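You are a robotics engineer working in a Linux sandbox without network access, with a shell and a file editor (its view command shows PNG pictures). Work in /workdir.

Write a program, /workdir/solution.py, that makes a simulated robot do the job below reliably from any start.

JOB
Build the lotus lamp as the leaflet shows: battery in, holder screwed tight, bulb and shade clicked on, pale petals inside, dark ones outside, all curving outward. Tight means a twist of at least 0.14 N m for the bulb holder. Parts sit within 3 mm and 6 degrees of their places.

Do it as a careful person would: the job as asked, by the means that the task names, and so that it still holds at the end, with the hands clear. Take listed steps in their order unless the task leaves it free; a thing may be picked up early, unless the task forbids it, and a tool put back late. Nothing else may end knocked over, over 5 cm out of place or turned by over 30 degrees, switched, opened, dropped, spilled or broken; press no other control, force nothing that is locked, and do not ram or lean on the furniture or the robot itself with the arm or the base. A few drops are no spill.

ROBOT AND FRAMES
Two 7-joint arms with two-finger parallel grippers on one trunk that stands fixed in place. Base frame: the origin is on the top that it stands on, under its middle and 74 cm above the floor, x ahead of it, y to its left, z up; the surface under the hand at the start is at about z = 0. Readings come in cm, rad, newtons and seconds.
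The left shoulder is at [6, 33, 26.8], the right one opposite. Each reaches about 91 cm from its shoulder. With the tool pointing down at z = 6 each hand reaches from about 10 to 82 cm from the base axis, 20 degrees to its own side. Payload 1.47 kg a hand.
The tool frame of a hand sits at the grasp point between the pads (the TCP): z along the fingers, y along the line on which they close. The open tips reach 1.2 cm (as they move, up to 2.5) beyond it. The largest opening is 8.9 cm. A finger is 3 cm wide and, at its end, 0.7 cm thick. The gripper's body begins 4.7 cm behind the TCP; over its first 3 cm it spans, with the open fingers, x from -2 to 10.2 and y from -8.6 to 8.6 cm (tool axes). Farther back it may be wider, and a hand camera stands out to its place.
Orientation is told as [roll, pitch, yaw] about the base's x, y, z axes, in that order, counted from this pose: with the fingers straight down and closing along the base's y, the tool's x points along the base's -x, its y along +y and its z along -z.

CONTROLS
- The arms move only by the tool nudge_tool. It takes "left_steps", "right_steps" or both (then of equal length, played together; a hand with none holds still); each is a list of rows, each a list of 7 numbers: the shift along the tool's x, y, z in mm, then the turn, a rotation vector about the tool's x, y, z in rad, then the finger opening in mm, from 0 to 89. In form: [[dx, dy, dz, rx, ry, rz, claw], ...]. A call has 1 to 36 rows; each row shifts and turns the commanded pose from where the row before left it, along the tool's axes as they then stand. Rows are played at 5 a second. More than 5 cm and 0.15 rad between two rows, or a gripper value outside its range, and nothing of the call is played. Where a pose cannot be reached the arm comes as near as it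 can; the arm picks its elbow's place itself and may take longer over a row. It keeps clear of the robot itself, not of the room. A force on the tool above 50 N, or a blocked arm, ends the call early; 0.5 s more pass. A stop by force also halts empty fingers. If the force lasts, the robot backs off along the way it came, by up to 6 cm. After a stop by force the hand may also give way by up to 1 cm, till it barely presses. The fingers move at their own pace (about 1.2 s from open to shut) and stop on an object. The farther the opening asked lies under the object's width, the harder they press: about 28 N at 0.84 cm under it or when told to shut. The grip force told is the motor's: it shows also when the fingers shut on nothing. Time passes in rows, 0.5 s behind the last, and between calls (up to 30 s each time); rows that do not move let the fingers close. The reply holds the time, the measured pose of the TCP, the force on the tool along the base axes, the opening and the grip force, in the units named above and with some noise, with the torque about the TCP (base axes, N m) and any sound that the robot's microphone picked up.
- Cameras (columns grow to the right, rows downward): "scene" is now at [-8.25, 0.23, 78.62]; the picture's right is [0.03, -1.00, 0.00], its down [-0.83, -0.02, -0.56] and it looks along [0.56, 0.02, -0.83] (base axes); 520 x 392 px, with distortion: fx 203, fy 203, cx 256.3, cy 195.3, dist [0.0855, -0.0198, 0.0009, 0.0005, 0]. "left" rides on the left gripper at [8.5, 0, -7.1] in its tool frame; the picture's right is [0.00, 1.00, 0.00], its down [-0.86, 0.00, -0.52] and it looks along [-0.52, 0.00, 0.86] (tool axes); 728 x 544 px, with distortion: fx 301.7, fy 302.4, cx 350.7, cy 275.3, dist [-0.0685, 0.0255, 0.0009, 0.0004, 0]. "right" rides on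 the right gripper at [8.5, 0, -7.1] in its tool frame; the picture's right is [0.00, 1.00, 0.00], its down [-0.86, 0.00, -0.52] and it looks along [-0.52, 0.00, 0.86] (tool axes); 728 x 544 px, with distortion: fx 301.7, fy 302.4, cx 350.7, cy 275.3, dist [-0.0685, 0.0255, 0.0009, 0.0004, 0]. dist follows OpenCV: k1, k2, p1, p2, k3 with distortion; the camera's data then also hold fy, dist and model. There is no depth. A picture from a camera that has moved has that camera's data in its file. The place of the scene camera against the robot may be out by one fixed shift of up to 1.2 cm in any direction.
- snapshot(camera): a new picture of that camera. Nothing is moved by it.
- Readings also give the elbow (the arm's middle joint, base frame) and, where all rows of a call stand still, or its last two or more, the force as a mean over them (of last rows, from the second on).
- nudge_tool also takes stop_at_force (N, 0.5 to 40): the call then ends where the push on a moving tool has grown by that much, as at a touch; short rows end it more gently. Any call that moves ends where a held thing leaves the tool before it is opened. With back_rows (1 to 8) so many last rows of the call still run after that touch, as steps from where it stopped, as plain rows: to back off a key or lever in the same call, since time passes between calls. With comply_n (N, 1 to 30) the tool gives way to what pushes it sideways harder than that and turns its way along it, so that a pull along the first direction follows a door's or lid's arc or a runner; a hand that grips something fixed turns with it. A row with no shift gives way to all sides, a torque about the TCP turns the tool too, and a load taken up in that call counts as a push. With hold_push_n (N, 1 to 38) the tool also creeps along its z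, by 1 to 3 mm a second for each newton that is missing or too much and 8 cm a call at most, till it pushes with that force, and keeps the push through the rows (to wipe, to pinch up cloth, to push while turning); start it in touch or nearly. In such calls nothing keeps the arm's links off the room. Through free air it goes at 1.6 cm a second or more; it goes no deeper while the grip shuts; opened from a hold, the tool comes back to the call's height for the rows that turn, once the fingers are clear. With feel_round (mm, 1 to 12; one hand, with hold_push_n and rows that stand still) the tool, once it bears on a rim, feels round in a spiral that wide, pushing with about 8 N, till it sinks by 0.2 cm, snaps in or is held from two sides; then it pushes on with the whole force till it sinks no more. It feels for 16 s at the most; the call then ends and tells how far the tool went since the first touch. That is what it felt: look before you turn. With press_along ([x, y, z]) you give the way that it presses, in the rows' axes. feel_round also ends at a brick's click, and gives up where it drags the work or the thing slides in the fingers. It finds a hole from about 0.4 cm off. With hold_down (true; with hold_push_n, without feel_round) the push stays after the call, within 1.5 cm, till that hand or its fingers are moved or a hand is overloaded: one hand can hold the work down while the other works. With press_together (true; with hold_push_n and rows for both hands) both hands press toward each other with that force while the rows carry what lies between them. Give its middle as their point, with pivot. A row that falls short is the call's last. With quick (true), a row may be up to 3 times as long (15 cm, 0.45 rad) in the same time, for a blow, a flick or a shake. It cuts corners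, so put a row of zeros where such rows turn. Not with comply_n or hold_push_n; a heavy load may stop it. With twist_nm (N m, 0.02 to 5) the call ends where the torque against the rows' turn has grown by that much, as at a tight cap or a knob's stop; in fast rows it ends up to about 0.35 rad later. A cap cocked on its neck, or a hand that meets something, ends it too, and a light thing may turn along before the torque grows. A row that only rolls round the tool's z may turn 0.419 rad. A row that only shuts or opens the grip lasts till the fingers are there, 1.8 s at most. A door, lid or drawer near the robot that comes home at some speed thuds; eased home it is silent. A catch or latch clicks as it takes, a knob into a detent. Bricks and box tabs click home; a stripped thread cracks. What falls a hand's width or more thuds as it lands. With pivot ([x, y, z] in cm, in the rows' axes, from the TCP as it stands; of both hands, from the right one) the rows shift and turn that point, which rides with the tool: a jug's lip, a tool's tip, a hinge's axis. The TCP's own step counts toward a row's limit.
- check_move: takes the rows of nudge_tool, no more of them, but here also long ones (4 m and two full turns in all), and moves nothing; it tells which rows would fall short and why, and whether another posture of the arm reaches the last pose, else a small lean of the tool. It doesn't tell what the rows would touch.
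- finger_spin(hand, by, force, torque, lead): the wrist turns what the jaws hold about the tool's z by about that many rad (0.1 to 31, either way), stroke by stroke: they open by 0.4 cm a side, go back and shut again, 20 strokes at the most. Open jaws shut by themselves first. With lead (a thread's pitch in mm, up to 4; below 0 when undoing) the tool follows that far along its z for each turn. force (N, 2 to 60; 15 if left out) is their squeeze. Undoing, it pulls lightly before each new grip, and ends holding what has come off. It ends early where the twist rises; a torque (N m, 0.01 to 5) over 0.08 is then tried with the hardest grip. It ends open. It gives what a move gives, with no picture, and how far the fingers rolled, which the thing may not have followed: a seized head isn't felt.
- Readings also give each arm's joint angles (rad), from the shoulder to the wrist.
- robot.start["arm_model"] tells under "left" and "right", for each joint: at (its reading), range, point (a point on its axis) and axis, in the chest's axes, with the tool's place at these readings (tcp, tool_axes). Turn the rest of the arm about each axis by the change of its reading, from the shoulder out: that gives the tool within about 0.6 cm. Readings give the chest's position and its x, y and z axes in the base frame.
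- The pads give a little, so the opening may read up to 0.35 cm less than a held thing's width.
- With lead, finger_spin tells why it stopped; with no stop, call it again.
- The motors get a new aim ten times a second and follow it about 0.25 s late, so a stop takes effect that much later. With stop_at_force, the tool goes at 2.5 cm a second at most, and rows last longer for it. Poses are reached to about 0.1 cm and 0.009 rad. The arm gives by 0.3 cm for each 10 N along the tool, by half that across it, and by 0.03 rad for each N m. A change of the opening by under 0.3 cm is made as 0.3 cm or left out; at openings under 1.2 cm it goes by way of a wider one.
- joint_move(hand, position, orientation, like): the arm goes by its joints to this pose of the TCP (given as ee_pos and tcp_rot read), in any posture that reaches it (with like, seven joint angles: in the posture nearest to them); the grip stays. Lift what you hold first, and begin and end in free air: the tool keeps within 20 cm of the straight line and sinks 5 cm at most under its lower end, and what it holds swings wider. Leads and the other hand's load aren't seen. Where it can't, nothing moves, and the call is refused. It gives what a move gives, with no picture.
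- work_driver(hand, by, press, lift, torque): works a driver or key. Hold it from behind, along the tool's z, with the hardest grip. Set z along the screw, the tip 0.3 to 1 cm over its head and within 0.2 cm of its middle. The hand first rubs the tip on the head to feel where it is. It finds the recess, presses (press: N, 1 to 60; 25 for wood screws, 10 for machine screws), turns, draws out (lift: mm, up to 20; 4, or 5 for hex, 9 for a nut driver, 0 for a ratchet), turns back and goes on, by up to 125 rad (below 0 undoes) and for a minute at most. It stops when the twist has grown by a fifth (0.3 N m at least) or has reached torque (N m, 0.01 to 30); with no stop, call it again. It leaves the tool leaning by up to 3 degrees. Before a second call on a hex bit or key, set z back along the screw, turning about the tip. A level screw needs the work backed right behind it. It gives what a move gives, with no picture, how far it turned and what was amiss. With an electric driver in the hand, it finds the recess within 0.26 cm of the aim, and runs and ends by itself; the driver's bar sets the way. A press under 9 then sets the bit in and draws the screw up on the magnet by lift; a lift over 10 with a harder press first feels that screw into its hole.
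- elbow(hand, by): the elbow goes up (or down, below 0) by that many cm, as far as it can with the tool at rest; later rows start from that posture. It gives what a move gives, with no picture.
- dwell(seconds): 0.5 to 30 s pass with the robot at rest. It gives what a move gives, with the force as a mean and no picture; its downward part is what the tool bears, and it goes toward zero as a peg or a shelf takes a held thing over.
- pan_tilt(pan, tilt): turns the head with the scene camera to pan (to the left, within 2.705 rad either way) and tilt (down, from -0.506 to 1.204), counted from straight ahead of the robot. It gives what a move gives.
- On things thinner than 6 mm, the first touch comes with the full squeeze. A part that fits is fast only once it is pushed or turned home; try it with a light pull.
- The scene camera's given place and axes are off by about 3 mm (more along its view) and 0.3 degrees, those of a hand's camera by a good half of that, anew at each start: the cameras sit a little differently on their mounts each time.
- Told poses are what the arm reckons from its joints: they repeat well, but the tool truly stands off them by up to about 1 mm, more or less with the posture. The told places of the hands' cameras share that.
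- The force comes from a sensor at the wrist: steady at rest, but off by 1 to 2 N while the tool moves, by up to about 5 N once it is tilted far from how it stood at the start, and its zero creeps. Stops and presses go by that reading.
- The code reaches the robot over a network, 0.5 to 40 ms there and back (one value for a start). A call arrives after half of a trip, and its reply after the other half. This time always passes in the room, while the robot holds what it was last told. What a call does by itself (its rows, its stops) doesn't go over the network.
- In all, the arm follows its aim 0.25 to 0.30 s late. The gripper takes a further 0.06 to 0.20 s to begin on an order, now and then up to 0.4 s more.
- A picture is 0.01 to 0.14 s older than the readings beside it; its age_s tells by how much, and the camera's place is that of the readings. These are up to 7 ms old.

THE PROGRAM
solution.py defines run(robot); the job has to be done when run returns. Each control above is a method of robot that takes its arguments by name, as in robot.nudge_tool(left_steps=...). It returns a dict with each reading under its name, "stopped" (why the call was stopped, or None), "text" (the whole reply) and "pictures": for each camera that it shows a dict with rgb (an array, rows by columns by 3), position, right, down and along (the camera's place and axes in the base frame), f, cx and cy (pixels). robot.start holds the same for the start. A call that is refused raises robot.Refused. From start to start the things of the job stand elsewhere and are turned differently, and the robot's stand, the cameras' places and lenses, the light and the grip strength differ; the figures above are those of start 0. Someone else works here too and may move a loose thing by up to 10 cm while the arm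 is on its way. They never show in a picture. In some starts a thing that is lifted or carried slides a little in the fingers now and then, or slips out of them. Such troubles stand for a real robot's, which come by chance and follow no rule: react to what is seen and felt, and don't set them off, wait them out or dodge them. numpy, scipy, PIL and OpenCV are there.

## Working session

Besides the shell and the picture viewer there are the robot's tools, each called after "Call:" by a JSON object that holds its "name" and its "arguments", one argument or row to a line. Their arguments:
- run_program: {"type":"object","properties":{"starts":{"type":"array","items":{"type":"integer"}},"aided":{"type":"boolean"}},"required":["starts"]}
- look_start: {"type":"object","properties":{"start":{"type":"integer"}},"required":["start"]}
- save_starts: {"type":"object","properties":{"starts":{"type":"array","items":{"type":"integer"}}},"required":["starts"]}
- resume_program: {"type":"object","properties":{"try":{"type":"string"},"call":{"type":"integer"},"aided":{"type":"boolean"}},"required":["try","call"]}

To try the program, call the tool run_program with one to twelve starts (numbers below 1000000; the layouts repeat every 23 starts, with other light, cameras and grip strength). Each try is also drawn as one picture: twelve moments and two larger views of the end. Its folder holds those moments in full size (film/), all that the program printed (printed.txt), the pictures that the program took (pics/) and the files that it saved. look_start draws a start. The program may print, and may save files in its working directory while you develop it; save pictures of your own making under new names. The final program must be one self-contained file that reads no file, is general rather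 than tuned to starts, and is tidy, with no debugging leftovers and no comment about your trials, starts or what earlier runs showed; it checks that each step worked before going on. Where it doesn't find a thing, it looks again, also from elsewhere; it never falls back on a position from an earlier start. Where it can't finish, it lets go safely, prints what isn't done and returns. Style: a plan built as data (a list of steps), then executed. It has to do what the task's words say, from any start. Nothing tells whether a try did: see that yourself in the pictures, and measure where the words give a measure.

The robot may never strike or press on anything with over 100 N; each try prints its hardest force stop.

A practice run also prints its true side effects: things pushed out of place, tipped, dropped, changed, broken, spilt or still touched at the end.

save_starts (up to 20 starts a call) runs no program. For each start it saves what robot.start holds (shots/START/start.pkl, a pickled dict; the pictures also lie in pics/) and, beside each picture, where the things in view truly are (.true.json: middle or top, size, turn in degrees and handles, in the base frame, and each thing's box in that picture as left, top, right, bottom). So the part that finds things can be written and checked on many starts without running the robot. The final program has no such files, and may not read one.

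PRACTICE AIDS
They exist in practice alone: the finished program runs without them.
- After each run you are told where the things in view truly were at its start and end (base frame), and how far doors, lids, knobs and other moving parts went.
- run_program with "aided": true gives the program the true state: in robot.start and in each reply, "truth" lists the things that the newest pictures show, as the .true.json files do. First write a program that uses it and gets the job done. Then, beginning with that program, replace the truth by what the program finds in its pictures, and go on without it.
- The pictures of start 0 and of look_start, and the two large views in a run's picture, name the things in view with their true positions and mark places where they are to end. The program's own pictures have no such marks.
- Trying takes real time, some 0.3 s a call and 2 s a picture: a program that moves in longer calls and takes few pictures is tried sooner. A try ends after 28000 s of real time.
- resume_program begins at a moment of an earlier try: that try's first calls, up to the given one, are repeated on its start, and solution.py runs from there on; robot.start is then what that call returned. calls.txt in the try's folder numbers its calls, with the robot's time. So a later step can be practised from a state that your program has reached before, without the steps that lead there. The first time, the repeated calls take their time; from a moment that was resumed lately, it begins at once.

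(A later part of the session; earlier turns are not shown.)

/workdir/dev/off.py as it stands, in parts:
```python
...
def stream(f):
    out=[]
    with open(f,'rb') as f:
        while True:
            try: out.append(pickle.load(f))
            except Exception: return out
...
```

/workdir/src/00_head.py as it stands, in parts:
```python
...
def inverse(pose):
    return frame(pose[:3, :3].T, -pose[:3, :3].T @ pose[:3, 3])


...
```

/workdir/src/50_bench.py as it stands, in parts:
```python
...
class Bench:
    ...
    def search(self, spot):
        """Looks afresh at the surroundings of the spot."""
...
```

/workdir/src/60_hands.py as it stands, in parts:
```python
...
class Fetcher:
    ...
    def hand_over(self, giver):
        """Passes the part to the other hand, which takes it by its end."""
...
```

```bash
cd /workdir && f() { grep -v -E "best_of|snap " | cut -c1-250; }; n=$(grep -n "!!!! Trouble the right arm" runs/048_start931/log.txt | cut -d: -f1); sed -n "$((n-12)),$((n+8))p" runs/048_start931/log.txt | f; echo -----; n=$(grep -n "!!!! Misfit the battery" runs/048_start931/log.txt | cut -d: -f1); sed -n "$((n-32)),$((n+1))p" runs/048_start931/log.txt | f | sed -E 's/q\[[^]]*\]//' | cut -c1-230
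```

```text
#680 t1043.2 nudge L [65.76, 20.35, 2.72] [-0.039, 0.021, 3.045] F[0.2, 0.7, -0.3] w3.03 g0.0 T0.01 q[ 0.5   0.74 -0.34  1.62  0.26  0.8  -0.03] {'stop_at_force': 4} 
RES   feel short0.00 F[ 0.2  0.7 -0.3]
#681 t1044.6 nudge L [65.75, 20.35, 2.71] [-0.039, 0.021, 3.045] F[0.2, 0.7, -0.2] w1.63 g11.3 T0.0 q[ 0.5   0.74 -0.34  1.62  0.26  0.8  -0.03]  
RES   squeeze True w1.63/1.60 g11.3
#682 t1045.9 nudge L [65.73, 20.32, 4.71] [-0.039, 0.021, 3.045] F[0.1, 0.6, -0.3] w1.63 g11.5 T0.0 q[ 0.5   0.71 -0.34  1.62  0.24  0.84 -0.02] {'stop_at_force': 7} 
#683 t1047.2 nudge L [65.68, 20.47, 14.62] [0.005, -0.003, 3.056] F[0.1, 0.6, -0.3] w1.6 g11.9 T0.01 q[ 0.48  0.57 -0.35  1.52  0.22  1.09 -0.01]  
RES hand_over
#684 t1049.5 joint L [44.08, 28.47, 17.85] [0.0, -0.434, -1.573] F[0.2, 0.7, -0.4] w1.6 g11.6 T-0.02 q[ 0.47 -0.23 -0.55  2.44  0.39  0.96  1.27]  
RES   hand_over.make_out 1v s0.43 foot[ 0.07  0.15 -0.31] r[ 1. 33.  1.] err[-0.2  -1.17 -3.15] dtilt34 dyaw-2
#686 t1052.8 joint R [44.35, 7.66, 19.82] [-1.3, 0.004, 3.114] F[1.2, -11.2, 14.5] w8.87 g0.5 T0.15 q[ 0.54  0.19 -0.03  2.29  1.84  1.03 -0.91]  
dark petal in socket 5: the right arm was stopped on its way: None
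RES !!!! Trouble the right arm was stopped on its way: None 
#687 t1054.7 nudge R [43.51, 0.47, 20.97] [-1.341, -0.012, 3.117] F[-0.4, -0.9, 0.4] w8.87 g0.0 T-0.07 q[ 0.43  0.09 -0.1   2.42  1.72  1.19 -0.91]  
RES hand_over
#688 t1057.7 joint R [39.92, -38.04, 28.04] [0.001, 0.002, -1.886] F[-0.2, -0.6, 0.0] w8.87 g0.1 T-0.02 q[ 0.43 -0.53 -0.47  2.33 -0.24  1.3  -1.18]  
#689 t1058.9 nudge L [44.0, 29.71, 19.44] [-0.023, -0.756, -1.543] F[0.6, 0.8, -0.6] w1.6 g12.0 T-0.07 q[ 0.45 -0.14 -0.74  2.37  0.68  1.21  0.96]  
RES   hand_over.make_out 1v s0.88 foot[ 0.07 -0.02  0.15] r[  1. -31.  -1.] err[-0.19  0.13 -0.07] dtilt2 dyaw-2
#691 t1061.9 joint R [44.17, 17.74, 34.5] [-0.475, -0.026, 3.122] F[-0.4, -0.6, 0.1] w8.87 g0.0 T-0.05 q[0.79 0.27 0.04 1.51 0.37 1.04 0.72]  
#692 t1063.7 nudge R [44.17, 17.73, 34.53] [-0.476, -0.027, 3.122] F[-0.4, -0.8, 0.1] w2.11 g0.0 T-0.03 q[0.79 0.27 0.04 1.51 0.37 1.04 0.72]  
-----
#58 t95.9 nudge R [60.01, -3.47, 4.98] [0.024, -0.01, -1.573] F[0.0, 0.1, 0.2] w4.45 g0.1 T0.0  {'stop_at_force': 4} 
RES   feel short0.00 F[0.  0.1 0.2]
#59 t97.8 nudge R [60.03, -3.47, 5.09] [0.024, -0.01, -1.573] F[0.0, -0.1, 3.0] w2.99 g22.0 T-0.01   
RES   squeeze True w2.99/3.00 g22.0
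#60 t99.8 nudge R [59.99, -3.46, 8.56] [0.026, -0.011, -1.572] F[0.1, 0.5, -0.3] w2.99 g21.2 T-0.02  {'stop_at_force': 7} 
#61 t101.1 nudge R [59.7, -3.3, 17.35] [0.026, -0.009, -1.572] F[0.1, 0.2, -0.3] w2.99 g21.7 T-0.02   
RES upside_down False
RES bring n62
#63 t102.7 nudge R [43.91, 2.01, 12.28] [0.002, 0.004, -1.211] F[0.0, 0.1, -0.2] w2.99 g21.7 T0.0   
RES   look_ahead.steady 1v s0.57 foot[-0.05  0.   -0.1 ] r[0. 0. 0.] err[ 0.11  0.01 -0.08] dtilt-0
RES   look_ahead.steady 1v s0.64 foot[ 0.02 -0.   -0.19] r[0. 1. 0.] err[0.09 0.06 0.  ] dtilt0
RES base moved [0.   0.02 0.  ] [-0. -0. -0.] 
#65 t103.7 nudge R [43.91, 2.17, 10.55] [0.002, -0.01, -1.209] F[-0.1, 0.2, -0.3] w2.99 g21.9 T-0.01   
RES   look_ahead.steady 1v s0.57 foot[ 0.04  0.   -0.01] r[ 0.  0. -0.] err[ 0.11 -0.04 -0.1 ] dtilt-1
RES   look_ahead.steady 1v s0.59 foot[ 0.09  0.   -0.05] r[0. 1. 0.] err[ 0.1  -0.   -0.06] dtilt-0
RES base moved [0.02 0.01 0.  ] [-0. -0. -0.] 
#67 t104.7 nudge R [43.94, 2.2, 10.32] [0.002, -0.009, -1.211] F[0.0, 0.2, -0.2] w2.99 g21.2 T-0.01   
#68 t105.5 nudge R [43.96, 2.18, 9.91] [0.002, -0.009, -1.211] F[0.1, 0.3, -0.4] w2.99 g21.1 T-0.01   
#69 t107.1 nudge R [43.99, 2.11, 9.29] [0.002, -0.011, -1.211] F[0.1, -0.5, 0.5] w2.99 g21.7 T0.0  {'stop_at_force': 4} stopped in row 6 (right hand): the force on the tool changed by as much as was asked; 
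RES   feel short1.99 F[ 0.1 -0.5  0.5]
#70 t108.2 nudge R [43.99, 2.09, 9.28] [0.002, -0.011, -1.211] F[0.0, -0.6, 0.7] w2.99 g22.0 T0.0  {'stop_at_force': 4} stopped in row 3 (right hand): the force on the tool changed by as much as was asked; 
RES   feel short1.98 F[ 0.  -0.6  0.7]
#71 t109.2 nudge R [44.01, 2.11, 9.28] [0.0, -0.012, -1.211] F[-0.7, -2.5, 3.1] w2.99 g21.3 T0.0   
RES   bear [ 0.06 -0.01  1.98] F[-0.7 -2.5  3.1]
RES feel_round
#72 t125.1 nudge R [44.14, 1.11, 7.79] [0.007, -0.002, -1.208] F[0.9, 3.7, 5.9] w2.96 g16.6 T0.02  {'hold_push_n': 8, 'feel_round': 4, 'press_along': [0.011999712002073594, 8.673617379884035e-19, 0.99992800
#73 t127.1 nudge R [44.06, 0.76, 10.87] [0.003, -0.011, -1.216] F[-0.2, -0.1, -0.1] w2.96 g17.0 T0.0   
#74 t128.8 nudge R [43.95, 2.13, 19.57] [0.002, -0.008, -1.21] F[-0.3, 0.1, -0.2] w2.96 g17.8 T-0.01   
battery in: the battery does not go in
RES !!!! Misfit the battery does not go in 
RES look_for_base
```

```bash
cd /workdir && for r in 927 931 934 936; do grep -A1 "RES feel_round" runs/048_start$r/log.txt | grep nudge | sed -E 's/q\[[^]]*\]//; s/\{[^}]*\}//' | cut -c1-330; done; echo; echo "feel_round outcomes:"; cat runs/04[5-8]_start*/log.txt | awk '/====/{s=$3} /RES feel_round/{getline; print s, ($0~/it sank/?"sank":"no")}' | sort | uniq -c; cat runs/04[5-8]_start*/log.txt | awk '/====/{s=$3} /RES bring/{print s}' | sort | uniq -c
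```

```text
#821 t1269.4 nudge L [48.42, 7.44, 16.4] [-0.217, -0.01, -0.354] F[0.7, 2.0, 8.7] w0.51 g26.6 T-0.01   the left tool went since the first touch: [-0.36, -0.05, -0.14]
#933 t1431.1 nudge R [39.03, -13.23, 16.57] [-0.217, -0.012, 2.78] F[-1.3, -0.9, 10.0] w0.51 g26.5 T0.13   the right tool went since the first touch: [-0.1, 0.26, -0.07]
#957 t1478.1 nudge R [38.89, -13.13, 16.6] [-0.208, -0.035, 2.793] F[-0.1, -3.5, 12.1] w0.51 g26.3 T0.02   the right tool went since the first touch: [-0.24, 0.37, -0.03]
#982 t1514.3 nudge R [38.89, -13.89, 14.78] [-0.232, -0.075, 2.756] F[1.6, 0.3, 1.8] w0.51 g26.6 T-0.02   the right tool went since the first touch: [-0.17, -0.25, -1.71] | stopped in row 3 (right hand): it sank and bears again, or is held from two sides; the commanded pose is now the measured one
#1023 t1582.8 nudge R [53.98, -7.82, 16.69] [-0.202, -0.018, -1.977] F[3.3, -3.2, 11.0] w0.51 g26.3 T0.09   the right tool went since the first touch: [-0.45, -0.07, -0.01]
#72 t125.1 nudge R [44.14, 1.11, 7.79] [0.007, -0.002, -1.208] F[0.9, 3.7, 5.9] w2.96 g16.6 T0.02   the right tool went since the first touch: [0.12, -0.99, 0.0]
#712 t1086.4 nudge R [33.36, -3.38, 14.52] [-0.213, -0.021, 1.953] F[-0.1, -1.1, 1.2] w0.51 g27.2 T0.01   the right tool went since the first touch: [-0.05, -0.12, -1.59] | stopped in row 3 (right hand): it sank and bears again, or is held from two sides; the commanded pose is now the measured one
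#362 t576.8 nudge L [43.9, 9.22, 14.06] [-0.146, -0.007, -0.03] F[0.0, 0.6, 1.3] w0.43 g25.6 T0.01   the left tool went since the first touch: [-0.21, 0.15, -1.7] | stopped in row 3 (left hand): it sank and bears again, or is held from two sides; the commanded pose is now the measured one
#921 t1322.2 nudge R [39.53, -8.84, 14.37] [0.229, -0.002, -0.396] F[0.6, -1.0, -0.4] w0.51 g26.7 T0.01   the right tool went since the first touch: [-0.13, -0.19, -1.67] | stopped in row 3 (right hand): it sank and bears again, or is held from two sides; the commanded pose is now the measured one
#486 t798.4 nudge L [48.87, 7.25, 14.17] [-0.117, -0.027, -0.79] F[-0.8, 0.3, 0.7] w0.44 g26.1 T-0.01   the left tool went since the first touch: [-0.24, 0.13, -1.66] | stopped in row 3 (left hand): it sank and bears again, or is held from two sides; the commanded pose is now the measured one

feel_round outcomes:
      1 battery no
      4 battery sank
      3 bulb no
     16 bulb sank
     12 dark no
     56 dark sank
      1 pale no
     21 pale sank
     49 battery
     50 bulb
    369 dark
     48 holder
    382 pale
     47 shade
```

```bash
cd /workdir && python - <<'EOF'
import glob,re,numpy as np
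rows=[]
for f in sorted(glob.glob('runs/04[5-8]_start*/log.txt')):
    for l in open(f):
        m=re.match(r'RES   hand_over.make_out 1v s(\S+) foot\[([^]]*)\] r\[([^]]*)\] ?(?:err\[([^]]*)\])?',l)
        if m:
            s=float(m[1]);ft=np.linalg.norm(np.array(m[2].split(),float));r=np.linalg.norm(np.array(m[3].split(),float));e=np.linalg.norm(np.array(m[4].split(),float)) if m[4] else np.nan
            rows.append((s,ft,r,e,f.split('/')[1]))
a=np.array([r[:4] for r in rows]);print(len(a),np.percentile(a[:,0],[1,5,10,25,50]))
for r in sorted(rows):
    if r[0]<0.5 or r[3]>0.8: print('%.2f foot%.2f rot%.0f err%.2f %s'%r)
EOF
```

```text
814 [0.31 0.51 0.63 0.71 0.75]
0.17 foot0.43 rot19 err2.04 048_start934
0.20 foot0.24 rot2 errnan 046_start481
0.22 foot0.71 rot3 err0.50 045_start241
0.27 foot0.18 rot7 err0.54 046_start473
0.29 foot0.12 rot5 err1.63 047_start712
0.30 foot0.09 rot25 err2.40 047_start693
0.30 foot0.32 rot3 errnan 047_start700
0.31 foot0.12 rot8 err0.68 046_start473
0.31 foot0.27 rot21 err2.26 048_start933
0.31 foot0.59 rot10 err0.81 047_start700
0.31 foot0.64 rot7 err0.37 048_start933
0.33 foot0.17 rot1 errnan 047_start695
0.33 foot0.49 rot30 err2.44 048_start928
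0.33 foot0.70 rot179 errnan 045_start249
0.35 foot0.08 rot180 errnan 045_start240
0.38 foot0.39 rot7 errnan 046_start473
0.39 foot0.67 rot20 err1.70 047_start692
0.40 foot0.09 rot0 err1.60 045_start244
0.40 foot0.21 rot1 errnan 047_start711
0.40 foot0.34 rot1 err1.58 045_start244
0.40 foot0.63 rot3 err1.66 045_start244
0.40 foot0.78 rot5 err1.31 047_start693
0.41 foot0.04 rot180 err0.19 045_start249
0.41 foot0.09 rot1 errnan 045_start235
0.43 foot0.35 rot33 err3.37 048_start931
0.46 foot0.58 rot20 err14.54 048_start920
0.46 foot0.59 rot9 err0.92 046_start472
0.47 foot0.07 rot173 err0.23 045_start231
0.47 foot0.15 rot10 err0.29 045_start241
0.47 foot0.23 rot4 err0.30 046_start476
0.48 foot0.06 rot24 errnan 046_start473
0.48 foot0.45 rot6 err16.59 047_start712
0.49 foot0.13 rot175 errnan 045_start236
0.50 foot0.50 rot5 err1.02 045_start249
0.51 foot0.46 rot8 err0.90 048_start932
0.51 foot0.51 rot5 err0.94 045_start250
0.51 foot0.57 rot7 err1.05 047_start693
0.51 foot0.77 rot7 err1.27 047_start710
0.52 foot0.39 rot5 err0.86 047_start709
0.52 foot0.55 rot7 err0.93 045_start233
0.55 foot0.79 rot7 err1.14 047_start710
0.57 foot0.56 rot13 err0.98 046_start473
0.58 foot0.91 rot4 err1.11 045_start244
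0.59 foot0.61 rot9 err0.94 048_start933
0.60 foot0.46 rot4 err16.83 045_start241
0.63 foot0.09 rot2 err16.07 046_start477
0.67 foot0.16 rot2 err17.03 046_start473
0.67 foot0.23 rot4 err16.72 047_start700
0.67 foot0.50 rot4 err17.28 048_start931
0.69 foot0.10 rot3 err16.70 047_start693
0.70 foot0.12 rot3 err16.09 048_start938
0.71 foot0.11 rot1 err16.07 046_start478
0.71 foot0.14 rot3 err16.72 045_start233
0.71 foot0.18 rot1 err15.89 046_start460
0.72 foot0.09 rot2 err17.17 048_start921
0.72 foot0.15 rot1 err16.87 048_start933
0.72 foot0.24 rot7 err16.77 045_start245
0.72 foot0.36 rot2 err16.78 047_start695
0.73 foot0.06 rot1 err16.16 048_start934
0.73 foot0.12 rot1 err16.10 046_start481
0.73 foot0.12 rot1 err16.99 048_start924
0.73 foot0.14 rot2 err16.04 046_start468
0.73 foot0.17 rot16 err16.70 047_start705
0.73 foot0.18 rot2 err17.46 045_start232
0.73 foot0.25 rot11 err16.09 047_start696
0.73 foot0.33 rot3 err17.31 047_start692
0.74 foot0.08 rot2 err16.94 048_start936
0.74 foot0.13 rot3 err16.74 045_start249
0.74 foot0.15 rot1 err16.20 047_start710
0.75 foot0.09 rot2 err16.82 047_start707
0.75 foot0.10 rot2 err17.04 045_start239
0.75 foot0.14 rot0 err16.82 046_start476
0.75 foot0.14 rot2 err16.98 048_start929
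0.75 foot0.15 rot2 err16.60 047_start709
0.75 foot0.22 rot3 err17.15 046_start461
0.75 foot0.22 rot2 err16.80 048_start932
0.75 foot0.27 rot1 err16.33 045_start250
0.75 foot0.32 rot2 err16.59 046_start472
0.76 foot0.08 rot1 err17.01 046_start464
0.76 foot0.13 rot1 err16.90 047_start699
0.76 foot0.14 rot0 err16.85 048_start927
0.77 foot0.13 rot1 err16.93 047_start711
0.77 foot0.16 rot2 err15.94 045_start236
0.77 foot0.24 rot2 err16.82 045_start244
0.78 foot0.29 rot3 err17.14 045_start235
0.79 foot0.06 rot1 err17.05 046_start467
0.79 foot0.23 rot3 err15.85 048_start928
```

```bash
cd /workdir/dev && cat > t_63.py <<'EOF'
from off import *
import re
rows=[]
for d in sorted(glob.glob('/workdir/runs/04[5-8]_start*')):
    L=open(d+'/log.txt').read().split('\n');T=[t for t in stream(d+'/things.pk') if t['tag']=='hand' and t['play'] in ((0.1,0.02),(0.4,0.1))]
    k=0;fr=None
    for i,l in enumerate(L):
        if 'look_ahead.steady' in l: T[k]['s']=float(re.search(r' s(\d\.\d+)',l)[1]);k+=1
        if 'RES bring' in l: fr='direct'
        if 'RES feel_round' in l: fr='sank' if 'it sank' in L[i+1] else 'no'
        if ('RES   lowered' in l or 'does not go in' in l and '!!!!' in l) and 'petal' in T[k-1]['kind']:
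            near,far=T[k-2],T[k-1]
            dl=(inverse(near['after'])@far['after'])[:3,3]
            off=np.array(re.search(r'\[([^]]*)\]',l)[1].split(),float) if 'lowered' in l else np.full(3,np.nan)
            rows.append((far['s']-near['s'],near['s'],far['s'],fr,off,dl,near['kind'],d[-12:]))
print(len(rows))
for lo,hi in ((-1,0),(0,.04),(.04,.08),(.08,.12),(.12,1)):
    R=[r for r in rows if lo<=r[0]<hi]
    ok=[r for r in R if r[3]!='no']
    print(lo,hi,len(R),{k:sum(r[3]==k for r in R) for k in('direct','sank','no')},'rms near',np.sqrt(np.mean([r[4]**2 for r in ok],0)).round(3),'far',np.sqrt(np.mean([(r[4]+r[5])**2 for r in ok],0)).round(3))
for r in rows:
    if r[3]=='no' or r[0]>=.12: print('%.2f %.2f'%r[1:3],r[3],r[4],r[5],r[6],r[7])
for lo,hi in ((0,.45),(.45,.55),(.55,.65),(.65,1)):
    R=[r for r in rows if lo<=r[1]<hi];print('near',lo,hi,{k:sum(r[3]==k for r in R) for k in('direct','sank','no')})
EOF
python t_63.py
```

```text
750
-1 0 150 {'direct': 131, 'sank': 18, 'no': 1} rms near [nan nan nan] far [nan nan nan]
0 0.04 478 {'direct': 432, 'sank': 41, 'no': 5} rms near [nan nan nan] far [nan nan nan]
0.04 0.08 107 {'direct': 90, 'sank': 13, 'no': 4} rms near [0.04 0.07 0.09] far [0.06 0.1  0.09]
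0.08 0.12 9 {'direct': 6, 'sank': 3, 'no': 0} rms near [nan nan nan] far [nan nan nan]
0.12 1 6 {'direct': 1, 'sank': 2, 'no': 3} rms near [0.14 0.16 0.23] far [0.15 0.07 0.23]
0.46 0.52 no [nan nan nan] [ 0.08 -0.11  0.  ] dark petal 045_start236
0.40 0.47 no [nan nan nan] [ 0.18 -0.09  0.  ] dark petal 045_start240
0.51 0.57 no [nan nan nan] [-0.06  0.02  0.03] dark petal 045_start240
0.53 0.56 no [nan nan nan] [-0.06  0.02  0.02] dark petal 045_start240
0.51 0.50 no [nan nan nan] [-0.03 -0.   -0.  ] dark petal 045_start240
0.50 0.52 no [nan nan nan] [-0.08  0.   -0.01] dark petal 045_start240
0.47 0.54 no [ 0.37  0.54 -0.13] [-0.01 -0.09  0.01] dark petal 046_start460
0.36 0.51 sank [-0.04  0.28  0.26] [ 0.24 -0.16 -0.04] dark petal 046_start473
0.65 0.77 direct [-0.    0.02 -0.04] [-0.02 -0.01  0.03] pale petal 047_start696
0.54 0.54 no [nan nan nan] [-0.02  0.01 -0.01] pale petal 047_start696
0.46 0.63 no [nan nan nan] [ 0.19 -0.2   0.03] dark petal 047_start710
0.42 0.45 no [nan nan nan] [-0.06  0.2  -0.07] dark petal 048_start927
0.40 0.61 no [nan nan nan] [ 0.21 -0.22  0.05] dark petal 048_start927
0.53 0.55 no [nan nan nan] [ 0.02 -0.03 -0.02] dark petal 048_start927
0.38 0.50 no [nan nan nan] [ 0.01 -0.26  0.04] dark petal 048_start927
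0.54 0.76 sank [-0.23  0.04  0.31] [ 0.07 -0.05  0.02] pale petal 048_start938
near 0 0.45 {'direct': 7, 'sank': 5, 'no': 4}
near 0.45 0.55 {'direct': 125, 'sank': 31, 'no': 9}
near 0.55 0.65 {'direct': 180, 'sank': 26, 'no': 0}
near 0.65 1 {'direct': 348, 'sank': 15, 'no': 0}
```

```bash
cd /workdir && wc -l src/*.py && cat mk.sh && ls dev | head -100 && cat src/60_hands.py
```

```text
   116 src/00_head.py
   440 src/10_arms.py
   127 src/20_shapes.py
   194 src/30_views.py
   133 src/35_base.py
   178 src/40_kinds.py
   373 src/45_find.py
   188 src/50_bench.py
   443 src/60_hands.py
   292 src/70_plan.py
  2484 total
#!/bin/bash
cd /workdir; cat "$@" > solution.py; python3 -m py_compile solution.py
base0.npy
c1.py
cal0.pk
col.pk
devlib.py
e1.py
e10.py
e11.py
e12.py
e13.py
e14.py
e15.py
e16.py
e17.py
e18.py
e19.py
e2.py
e20.py
e21.py
e22.py
e23.py
e24.py
e25.py
e26.py
e27.py
e28.py
e29.py
e3.py
e30.py
e31.py
e32.py
e33.py
e34.py
e35.py
e4.py
e5.py
e6.py
e7.py
e8.py
e9.py
ed.py
fake.py
lab.pk
lib0.py
log.py
m_base.py
m_fing.py
m_fix.py
m_lay.py
m_leaf.py
m_parts.py
m_parts2.py
m_petal.py
m_petal2.py
m_petal3.py
m_petal4.py
meas.py
mont.py
off.py
petal0.npz
petal1.npz
res.py
runs23.txt
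src_run030
t_1.py
t_10.py
t_11.py
t_12.py
t_13.py
t_14.py
t_15.py
t_16.py
t_17.py
t_18.py
t_19.py
t_2.py
t_20.py
t_21.py
t_22.py
t_23.py
t_24.py
t_25.py
t_26.py
t_3.py
t_30.py
t_31.py
t_32.py
t_33.py
t_34.py
t_35.py
t_36.py
t_4.py
t_40.py
t_41.py
t_42.py
t_43.py
t_44.py
t_45.py
t_46.py
t_5.py
# ---------------------------------------------------------------------------- getting a part in hand

SURE = 0.3                    # the merit from which on a grasp is to be trusted


class Fetcher:
    """Gets parts off the table and into the grasp that they are fitted with."""

    def __init__(self, bench, lamp):
        self.bench, self.lamp = bench, lamp           # lamp: all the parts, fitted, in the frame of its base
        self.failures, self.misses = [], []           # grasps that have failed, and arms that didn't get to the place
        self.pushes, self.blocked = [], []            # where parts have been pushed, and where none could be laid down

    def laden(self):
        return next((arm for arm in self.bench.arms if arm.held), None)

    def fetch(self, home):
        """Returns the arm that holds a part by its end, of the kind that belongs in this place."""
        kind, arm = home.kind, self.laden()
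        if arm and arm.held.kind is not kind:
            self.put_down(arm)
            arm = None
        arm = arm or self.make_way(home) or self.pick_one(home)
        if not arm.grasp.by_end:
            arm = self.hand_over(arm)
        if kind is BATTERY_KIND and self.upside_down(arm):
            arm.held = turned_over(arm.held)
            arm.grasp = Grasp(arm.grasp.pose, arm.held.pose, kind.width, False)
            arm = self.hand_over(arm)
        if kind is BULB_KIND:
            self.show(arm)
        return arm

    def upside_down(self, arm):
        """Whether the battery's print shows that it is held by its foot."""
        sign = print_upright(arm.look(), arm.pose @ arm.held.pose)
        for angle in (np.pi / 2, 0, np.pi):
            if abs(sign) < 0.05:
                sign += print_upright(self.show(arm, [angle])[-1], arm.pose @ arm.held.pose)
        return sign < -0.03

    def show(self, arm, angles=None):
        """Holds the part up, turned by one of the angles, and inspects it: a petal's face, a round part's side."""
        hold = arm.held.pose
        if arm.held.kind.is_petal:
            angles = 0, np.pi, 0.5, -0.5, 2.6, -2.6
        elif not angles:
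            angles, hold = (1.57, -1.57, 1.3, -1.3, 1.85, -1.85), aim(hold[:3, 2], EX, hold[:3, 3])
        arm.other.rest()
        spot = self.bench.board @ shift(0, 12 * arm.side, 20)
        arm.choose([[spot @ turn(EZ, arm.side * angle) @ inverse(hold)] for angle in angles])
        return self.inspect(arm)

    @staticmethod
    def inspect(arm):
        """Has both cameras see how the part sits in the hand; returns the views."""
        middle, views = carry(arm.pose, arm.held.middle), [arm.look()]
        for x, y in ((0, 19), (9, 16), (-9, 16)):
            if len(views) < 2:
                view = arm.other.watch(middle + (x, -y * arm.side, 9), middle, (0, np.pi))
                views += [view] if view else []
        arm.measure(views)
        return views

    def hemmed_in(self, thing, parts):
        """Whether the thing will lose its good grasps when these parts are fitted."""
        def best(points):
            return max([grasp.merit for grasp in rank_grasps(thing, points, self.bench.floor)], default=-9)

        if self.bench.from_lamp(thing) > 25:
            return False
        fixtures = self.bench.fixtures()
        later = best(np.concatenate([fixtures] + [part.points for part in parts]))
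        return later < 1 and later < best(fixtures) - 0.2

    def lamp_up_to(self, kinds):
        return [Thing(part.kind, self.bench.base @ part.pose) for part in self.lamp if part.kind in kinds]

    def in_the_way(self, thing, home):
        """Whether the thing lies where this part is to be fitted, or would be hemmed in before its own turn comes."""
        if thing.kind is home.kind:
            return self.hemmed_in(thing, self.bench.fitted + [home])
        high = thing.points[thing.points[:, 2] > 4.2, :2]
        return (cKDTree(home.points[:, :2]).query(high)[0].min(initial=9) < 0.5
                or self.hemmed_in(thing, self.lamp_up_to(KINDS[:KINDS.index(thing.kind)])))

    def make_way(self, home):
        """Sets aside the loose parts that are in the way; if the last fits this place, returns the arm holding it."""
        bench = self.bench
        for _ in range(6):
            things = [thing for thing in bench.loose if self.in_the_way(thing, home)]
            free = [thing for thing in things + bench.ahead_of(things) if not bench.ahead_of([thing])]
            others = [thing for thing in things if thing.kind is not home.kind]
            choice = len(things) == 1 and things == free and not others and self.choose(things, home, SURE)
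            if choice:
                return self.pick(*choice)
            choice = self.choose(free, least=SURE) or self.choose(others)
            if not choice:
                break
            self.put_down(self.pick(*choice))
        return None

    def pick_one(self, home):
        """Picks up the handiest part for this place; if there is none, sets aside or pushes parts to make one."""
        bench, kind = self.bench, home.kind

        def uncovered(group):
            return [thing for thing in group if not bench.ahead_of([thing])]

        def promising(group):
            return [thing for thing in uncovered(group)
                    if sum(cdist([pose[:3, 3]], thing.points).min() < 3.5 for pose in self.failures) < 2]

        for may_push in (True, True, True, False, False):
            things = [thing for thing in bench.loose if thing.kind is kind]
            if not things:
                raise Missing(f'no {kind.name} is to be seen')
            covers = bench.ahead_of(things)
            neighbours = [other for thing in things for other in bench.beside(thing, 2)]
            for group, place, least in ((promising(things), home, SURE), (promising(covers), None, SURE),
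                                        (promising(neighbours), None, SURE), (promising(things), None, SURE),
                                        (None, None, None), (things, home, -9), (covers + things, None, -9)):
                choice = group and self.choose(group, place, least)
                if choice and place:
                    return self.pick(*choice)
                if choice:
                    self.put_down(self.pick(*choice), across=choice[1] in things)
                if choice or group is None and may_push and any(map(self.push, uncovered(things + covers))):
                    break
            else:
                break
        raise Missing(f'no {kind.name} can be grasped')

    def choose(self, things, home=None, least=-9):
        """The best arm, thing, grasp and path, to fit the thing at its home or just to move it; None if there is none.

        Things near the lamp go first, before it grows over them.
        """
        bench, scored, fitting = self.bench, [], dict.fromkeys(self.bench.arms, 0.0)
        for arm in bench.arms if home else ():
            ends = [home.pose @ place @ end for place in (shift(), shift(0, 3, 6.5)) for end in home.kind.end_grasps()]
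            fitting[arm] = arm.postures(ends)[1].min(1).reshape(2, -1).max(0).min() + 6 * self.misses.count(arm)
        hemmed = [thing for thing in bench.loose if home and thing.kind is home.kind and len(things) > 1
                  and self.hemmed_in(thing, self.lamp_up_to(KINDS[:KINDS.index(thing.kind) + 1]))]
        hemmed += bench.ahead_of(hemmed)
        urgent = {thing: thing in hemmed for thing in things}
        for rank, thing in enumerate(sorted(urgent, key=lambda thing: (not urgent[thing], bench.from_lamp(thing)))):
            ranked = [grasp for grasp in rank_grasps(thing, bench.solids(thing), bench.floor) if grasp.merit > least]
            cover = sum(overlap(thing, other)[0] for other in bench.ahead_of([thing]))
            for arm in bench.arms:
                grasps = [grasp for grasp in ranked if arm.may_reach(grasp.pose) and arm.side * thing.middle[1] > -22]
                grasps = [grasp for grasp in grasps[:30] + grasps[30::max(1, len(grasps) // 60)]
                          if not home or leads_on(thing.kind, grasp)]
                strains = arm.postures([grasp.pose for grasp in grasps])[1].min(1) if grasps else []
                for grasp, strain in zip(grasps, strains):
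                    misses = sum(apart(grasp.pose, pose)[0] < 1.5 for pose in self.failures)
                    cost = 0.4 * (strain + fitting[arm if grasp.by_end else arm.other]) + 0.6 * misses + 6 * cover
                    cost += 0.05 * rank - 1.5 * urgent[thing] - 0.01 * min(arm.side * thing.middle[1], 10)
                    scored += [(grasp.merit - cost, arm, thing, grasp)] if np.isfinite(cost) else []
            scored.sort(key=lambda entry: -entry[0])
            if scored and scored[0][0] > 1.2:
                choice = self.first_in_reach(scored)
                if choice:
                    return choice
                scored = []
        return self.first_in_reach(scored)

    def first_in_reach(self, scored):
        for _, arm, thing, grasp in scored[:6] + scored[6:80:5]:
            arm.other.rest()
            for path in self.approaches(grasp):
                if arm.way(path[0], path[1:]) is not None:
                    return arm, thing, grasp, path
        return None

    def approaches(self, grasp):
        """Paths into the grasp that begin where the open hand is clear of everything.

        The first is straight; the second leans, which spares the elbow when the part is near or far.
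        """
        solids, centre = self.bench.solids(), shift(*grasp.pose[:3, 3])
        solids = solids[(solids[:, 2] > 5) & (np.linalg.norm(solids - grasp.pose[:3, 3], axis=1) < 35)]
        for lean in [0] + [0.35] * int(centre[0, 3] < 36) + [-0.35] * int(centre[0, 3] > 56):
            poses = [centre @ turn(EY, lean) @ inverse(centre) @ grasp.pose @ shift(z=-back) for back in (11, 14, 17)]
            clear = (pose for pose in poses
                     if box_gaps(hand_boxes(FULL_OPEN), carry(inverse(pose), solids)).min(initial=9) > 1.5)
            yield [next(clear, poses[-1]), grasp.pose @ shift(z=-4.5), grasp.pose]

    def pick(self, arm, thing, grasp, path):
        """Takes the thing, looking at it twice on the way down, and lifts it."""
        bench, hold, views = self.bench, grasp.hold, []
        arm.travel(path, FULL_OPEN)
        for reaches in ((12, 8, 5, 3, 2, 2), (7, 5, 3, 2, 2)):
            if views:
                arm.grip(grasp.opening)
                self.approach(arm, thing.pose @ inverse(hold) @ shift(z=-4.5), thing)
            view = arm.look()
            views.append(bench.before(view, thing))
            seen = settle(thing, views, reaches, (0.4, 0.1))
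            full = filled(seen, views[-1:])[1] > (0.5 if thing.kind.is_petal else 0.35)
            if seen.support < 0.3 or not full or np.linalg.norm(seen.middle - thing.middle) > 1.3:
                self.failures.append(grasp.pose)
                raise Changed(f'the {thing.kind.name} is not where it was', thing.middle)
            rivals = [] if thing.kind is BATTERY_KIND else [settle(turned_over(seen), views, (14, 10, 7, 5, 3, 2, 2))]
            best = foremost([seen] + rivals, 0.14 if bench.fresh else 0.04)
            if not bench.fresh and (best is not seen or thing.kind.is_petal and seen.support < 0.68):
                raise Changed(f'the {thing.kind.name} seems to have moved', thing.middle)
            thing.pose = best.pose
            if best is not seen:
                raise Trouble(f'the {thing.kind.name} lies the other way round')
            if len(views) == 1 and not bench.fresh and bench.surprising(view, thing.middle):
                raise Changed(f'something has come to lie near the {thing.kind.name}', thing.middle)
        goal = thing.pose @ inverse(hold)
        room = headroom(goal @ shift(z=tip_reach(grasp.width)), grasp.width, grasp.opening, bench.floor)
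        goal = shift(z=np.clip(0.05 - room, 0, 0.3)) @ goal
        bench.fresh = False
        arm.slide(goal @ shift(z=-3.5), must=True)
        short = arm.feel(goal, 4)
        if short > 0.7 or not self.squeeze(arm, thing.kind, grasp.width):
            self.failures.append(grasp.pose)
            raise Changed(f'the {thing.kind.name} was missed', thing.middle)
        hold = inverse(arm.pose) @ thing.pose if short else hold
        bench.loose.remove(thing)
        bench.update()
        arm.held, arm.grasp = Thing(thing.kind, hold), grasp
        self.failures.append(grasp.pose)
        if not self.lift(arm, 3.5 if thing.pose[2, 2] > 0.8 else 2):
            raise Changed(f'the {thing.kind.name} is stuck', bench.release(arm).middle)
        arm.slide(arm.target @ shift(z=-3), shift(z=1) @ path[0])
        arm.check()
        self.failures.pop()
        return arm

    @staticmethod
    def lift(arm, height):
        """Lifts the part straight up, or else the way that the hand came in; whether it came free."""
        start = arm.target
        for way in ([shift(z=height) @ start], [start, start @ shift(z=-height - 2)]):
            stopped = arm.slide(*way, step=0.5, stop_at_force=7)
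            arm.check()
            if not stopped:
                return True
        arm.slide(start, step=0.5, stop_at_force=7)
        return False

    @staticmethod
    def approach(arm, goal, thing):
        if arm.ease(goal, 3):
            raise Changed(f'something is in the way to the {thing.kind.name}', thing.middle)

    @staticmethod
    def squeeze(arm, kind, width):
        """Shuts the fingers on a part of this width, no harder than it bears; whether they hold it."""
        arm.grip(max(width - kind.squeeze, 0.15))
        if arm.grip_force < 6 and width > 1:
            arm.grip(arm.opening - 0.31)
        return arm.holds and -0.55 < arm.width - width < 0.45

    def hand_over(self, giver):
        """Passes the part to the other hand, which takes it by its end."""
        taker, kind = giver.other, giver.held.kind
        taker.rest()
        ends = self.hold_out(giver, list(second_grasps(kind, giver.grasp)))
        views = [giver.look()]
        if not giver.make_out(views):
            views = self.inspect(giver)
        goals = [giver.pose @ giver.held.pose @ end for end in ends]
        best = next((i for i, goal in enumerate(goals)
                     if taker.travel([goal @ shift(z=-7), goal], kind.width + 1.6)), None)
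        if best is None:
            raise Trouble(f'the {taker.name} hand finds no way to the {kind.name}')
        giver.measure(views + [taker.look()])
        part = giver.pose @ giver.held.pose
        goal = part @ ends[best]
        taker.slide(goal @ shift(z=-4.3), must=True)
        if taker.feel(goal, 4, 0.6) > 1.0 or not self.squeeze(taker, kind, kind.width):
            raise Awkward(f'the {taker.name} hand missed the {kind.name}')
        giver.grip(giver.grasp.width + 1.5)
        taker.held, giver.held = Thing(kind, inverse(taker.pose) @ part), None
        taker.grasp = Grasp(goal, inverse(ends[best]), kind.width, True)
        giver.slide(giver.target @ shift(z=-3))
        giver.slide(giver.target @ shift(z=-5), opening=FULL_OPEN)
        taker.measure([giver.look(), taker.look()])
        giver.rest()
        return taker

    def hold_out(self, giver, ends):
        """Holds the part out to the other hand, and returns that hand's end grasps, the handiest first."""
        hold, kind, side = giver.held.pose, giver.held.kind, giver.side
        if not ends:
            raise Awkward(f'the {kind.name} is not held so that it can be passed on')
        tips = hold @ kind.tips
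        offer = inverse(aim(-tips[:3, 2], (-0.2, 0, 1), tips[:3, 3]))
        head_on = tips[2, 2] < -0.8
        places, rises = ((12, 0), (0.08, 0.25)) if head_on else ((17, 12), (0.55, 0.8))
        options = list(itertools.product(places, rises, (0, 0.6, -0.6)))
        poses = [aim((0, -side * np.cos(rise), np.sin(rise)), -EZ, carry(self.bench.board, (0, side * y, 22)))
                 @ turn(EZ, roll) @ offer for y, rise, roll in options]
        costs = giver.other.postures([pose @ hold @ end for pose in poses for end in ends])[1]
        costs = costs.min(1).reshape(len(poses), -1)
        costs += [0 if kind.is_petal else 8 * abs((hold @ end)[1, 1]) for end in ends]
        extra = costs.min(1) + [abs(roll) - 0.1 * y for y, _, roll in options]
        best = giver.choose([[pose] for pose in poses], extra, 8)
        if best is None:
            raise Awkward(f'the hands find no place to pass the {kind.name}')
        return [ends[i] for i in np.argsort(costs[best])[:4]]

    def push(self, thing):
        """Pushes a part to a handier spot with the sides of the fingertips; whether there was a way."""
        bench, arm, plans, costs = self.bench, self.bench.arm_for(thing.middle), [], []
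        for way in map(heading, np.arange(0, 6.2, np.pi / 6)):
            for pose, opening, length in self.strokes(thing, way) if way[0] > -0.1 or thing.middle[0] > 35 else ():
                prospect = self.prospect(arm, thing, length * way)
                if prospect is None:
                    continue
                repeats = sum(np.linalg.norm(pose[:3, 3] - spot) < 1.5 for spot in self.pushes)
                cost = 3 * repeats + 0.4 * (opening == 0) - prospect
                corner = shift(1.5, 0, tip_reach(opening))
                for lean, flip in itertools.product((0, 0.35), (0, np.pi)):
                    start, end = (pose @ shift(x) @ corner @ turn(EY, -lean) @ inverse(corner) @ turn(EZ, flip)
                                  for x in (-0.8, length))
                    plans.append(([shift(z=9) @ start, start, end], opening, pose[:3, 3], length * way))
                    costs.append(5 * (cost + lean) + arm.postures([start])[1].min())
        arm.other.rest()
        best = arm.choose([path for path, *_ in plans], np.array(costs), 12) if plans else None
        if best is None:
            return False
        (_, start, _), opening, spot, move = plans[best]
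        self.failures, bench.fresh = [], False
        self.pushes.append(spot)
        arm.grip(opening)
        arm.slide(shift(z=4) @ start, must=True)
        if arm.feel(start, 3) < 0.4:
            arm.feel(shift(*move + 0.8 * unit(move)) @ arm.target, 6, 9, 0.3)
            arm.slide(shift(*-0.5 * unit(move)) @ arm.target)
        arm.slide(shift(z=9) @ arm.target, step=1.5)
        bench.search(thing.middle + move / 2)
        return True

    def strokes(self, thing, way):
        """Level strokes that push the thing this way and touch nothing else: pose at the touch, opening and length."""
        ground = thing.middle + lattice((-12, 12, 61), (-12, 12, 61), (0, 0, 1))
        ground[:, 2] = self.bench.floor(ground) - 0.15
        solids = np.r_[self.bench.solids(thing), ground]
        solids = solids[np.linalg.norm(solids - thing.middle, axis=1) < 30]
        for height, opening in itertools.product(np.arange(0.15, thing.points[:, 2].max() - 0.6, 0.89), (3, 0)):
            pose = aim(-EZ, way, np.r_[thing.middle[:2], height + tip_reach(opening)])
            boxes = np.r_[hand_boxes(opening), np.sort(hand_boxes(opening) * (-1, 1, 1), 1)]
            touch = self.first_touch(boxes, pose, thing)
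            enters, leaves = sweep(boxes, carry(inverse(pose), solids), 0.25)
            free = enters[leaves > touch - 0.8].min(initial=99) - touch
            lengths = [length for length in sorted({min(free, 2.5), min(free, 5)}) if length > 1.5 and touch < 0.5]
            lengths = [length for length in lengths
                       if self.first_touch(boxes, pose, self.pushed(thing, length * way)) < touch + length + 0.7]
            if lengths:
                return [(pose @ shift(touch), opening, length) for length in lengths]
        return []

    @staticmethod
    def first_touch(boxes, pose, thing):
        return sweep(boxes, carry(inverse(pose), thing.points), -0.05)[0].min(initial=99)

    def pushed(self, thing, move):
        """The thing as it would lie after this move, level and on the floor."""
        across = thing.pose[:3, 0]
        level = spin(np.cross(across, unit(across * (1, 1, 0))) * thing.kind.is_petal)
        moved = Thing(thing.kind, frame(level, thing.middle + move) @ shift(*-thing.middle) @ thing.pose)
        moved.pose[2, 3] -= (moved.points[:, 2] - self.bench.floor(moved.points)).min()
        return moved

    def prospect(self, arm, thing, move):
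        """How good a grasp the thing offers after this move, less for what it runs into; None if it is unsafe."""
        bench, solids, moved = self.bench, self.bench.solids(thing), self.pushed(thing, move)
        swept = np.concatenate([thing.points + share * move for share in (0.25, 0.5, 0.75, 1)])
        before, after = (carry(inverse(bench.board), there.points) for there in (thing, moved))
        floor = bench.floor(swept)
        if np.mean(floor < 0) > 0.03 or in_leaflet(after, 1).mean() > in_leaflet(before, 1).mean() + 0.02:
            return None
        gaps, nearest = cKDTree(solids[:, :2]).query(swept[:, :2], 3)
        blocked = ((gaps < 0.5) & (solids[nearest, 2] > swept[:, 2:] + 0.3)).any(1).mean()
        grasps = rank_grasps(moved, solids, bench.floor)[:12]
        strains = arm.postures([grasp.pose for grasp in grasps])[1].min(1) if grasps else []
        merit = max([grasp.merit - 0.4 * strain for grasp, strain in zip(grasps, strains)] + [-1])
        walled = np.mean([floor_height(after + 1.5 * heading(angle)) > after[:, 2]
                          for angle in np.arange(4) * np.pi / 2])
        handy = 0.05 * np.linalg.norm(move) + 0.1 * move[0] * (before[:, 0].mean() < -13) - 4 * walled
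        return merit + handy - 30 * blocked - 2 * np.mean(swept[:, 2] < floor - 0.3)

    def put_down(self, arm, across=False):
        """Lays the part on a free spot of the board or the table; with across, where the other hand gets at it."""
        bench, thing = self.bench, arm.held
        for _ in range(3):
            goals, costs = self.free_spots(arm, across)
            arm.other.rest()
            best = arm.choose([[shift(z=12) @ goal, goal] for goal in goals], costs, 12)
            if best is None:
                break
            goal, spot = goals[best], carry(goals[best], thing.middle)
            if not arm.feel(shift(z=4) @ goal, 5, 0) and arm.feel(goal, 3) < 1.5:
                bench.release(arm)
                arm.slide(arm.target @ shift(z=-6), shift(z=6) @ arm.target @ shift(z=-6))
                bench.search(spot)
                return
            self.blocked.append(spot)
            arm.slide(shift(z=12) @ goal, step=1.5)
            bench.search(spot)
            arm.check()
        raise Trouble(f'there is no place to put the {thing.kind.name} down')

    def free_spots(self, arm, across):
        """Tool poses that lay the part down with room for it and for the hand, and their costs."""
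        bench, thing, solids = self.bench, arm.held, self.bench.solids()
        level = frame(arm.grasp.pose[:3, :3])
        if arm.grasp.by_end:
            level = frame(FINGERS_DOWN) @ turn(EX, 0.8 * np.sign(thing.pose[1, 1]) * thing.kind.is_petal)
        fingers = lattice((-1.5, 1.5, 3), (-arm.width / 2 - 2, arm.width / 2 + 2, 9), (tip_reach(arm.width), 0, 1))
        hand, taken, standing = hand_balls(arm.width + 1.2), cKDTree(solids[:, :2]), cKDTree(solids)
        wanted = [other.points[:, :2] for other in bench.loose if not other.kind.is_petal]
        wanted = cKDTree(np.concatenate(wanted + [[bench.base[:2, 3]]]))
        spots = carry(bench.board, lattice((-10, 16, 14), (-40, 48, 45), (0, 0, 1)))
        spots[:, 2] = bench.floor(spots)
        toll = 0.03 * np.linalg.norm(spots - arm.pose[:3, 3], axis=1) - 2 * spots[:, 2]
        toll -= 0.4 * np.linalg.norm(spots - bench.base[:3, 3], axis=1).clip(max=21)
        toll += 0.5 * np.maximum(-arm.side * spots[:, 1] - 20, 0)
        toll += across * 0.5 * np.clip(arm.side * spots[:, 1] - 8, 0, 12)
        toll += sum(np.maximum(0, 12 - np.linalg.norm(spots - spot, axis=1)) for spot in self.blocked)
        goals, costs = [], []
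        for yaw in np.arange(0, 6.2, np.pi / 6):
            pose = turn(EZ, yaw) @ level
            points = carry(pose, np.r_[thing.points[::4], fingers])
            moves = spots[:, None] - np.r_[carry(pose, thing.middle)[:2], points[:, 2].min()]
            placed = moves + points
            room = np.minimum(taken.query(placed[..., :2], distance_upper_bound=3)[0],
                              wanted.query(placed[..., :2], distance_upper_bound=6)[0] - 2.5).min(1).clip(max=3)
            uneven = np.ptp(bench.floor(placed.reshape(-1, 3)).reshape(len(spots), -1), axis=1) > 0
            swept = np.array([carry(shift(z=up) @ pose @ shift(z=-back), hand[:, :3])
                              for up in (0, 4, 8) for back in (0, 6)])
            gap = (standing.query(moves[:, None] + swept, distance_upper_bound=9)[0] - hand[:, 3]).min((1, 2))
            cost = toll - 3 * room + 9 * uneven + 8 * np.maximum(0, 1.5 - gap)
            for i in np.argsort(cost)[:2]:
                goals.append(shift(*moves[i, 0]) @ pose)
                costs.append(cost[i])
        return goals, np.array(costs)
```

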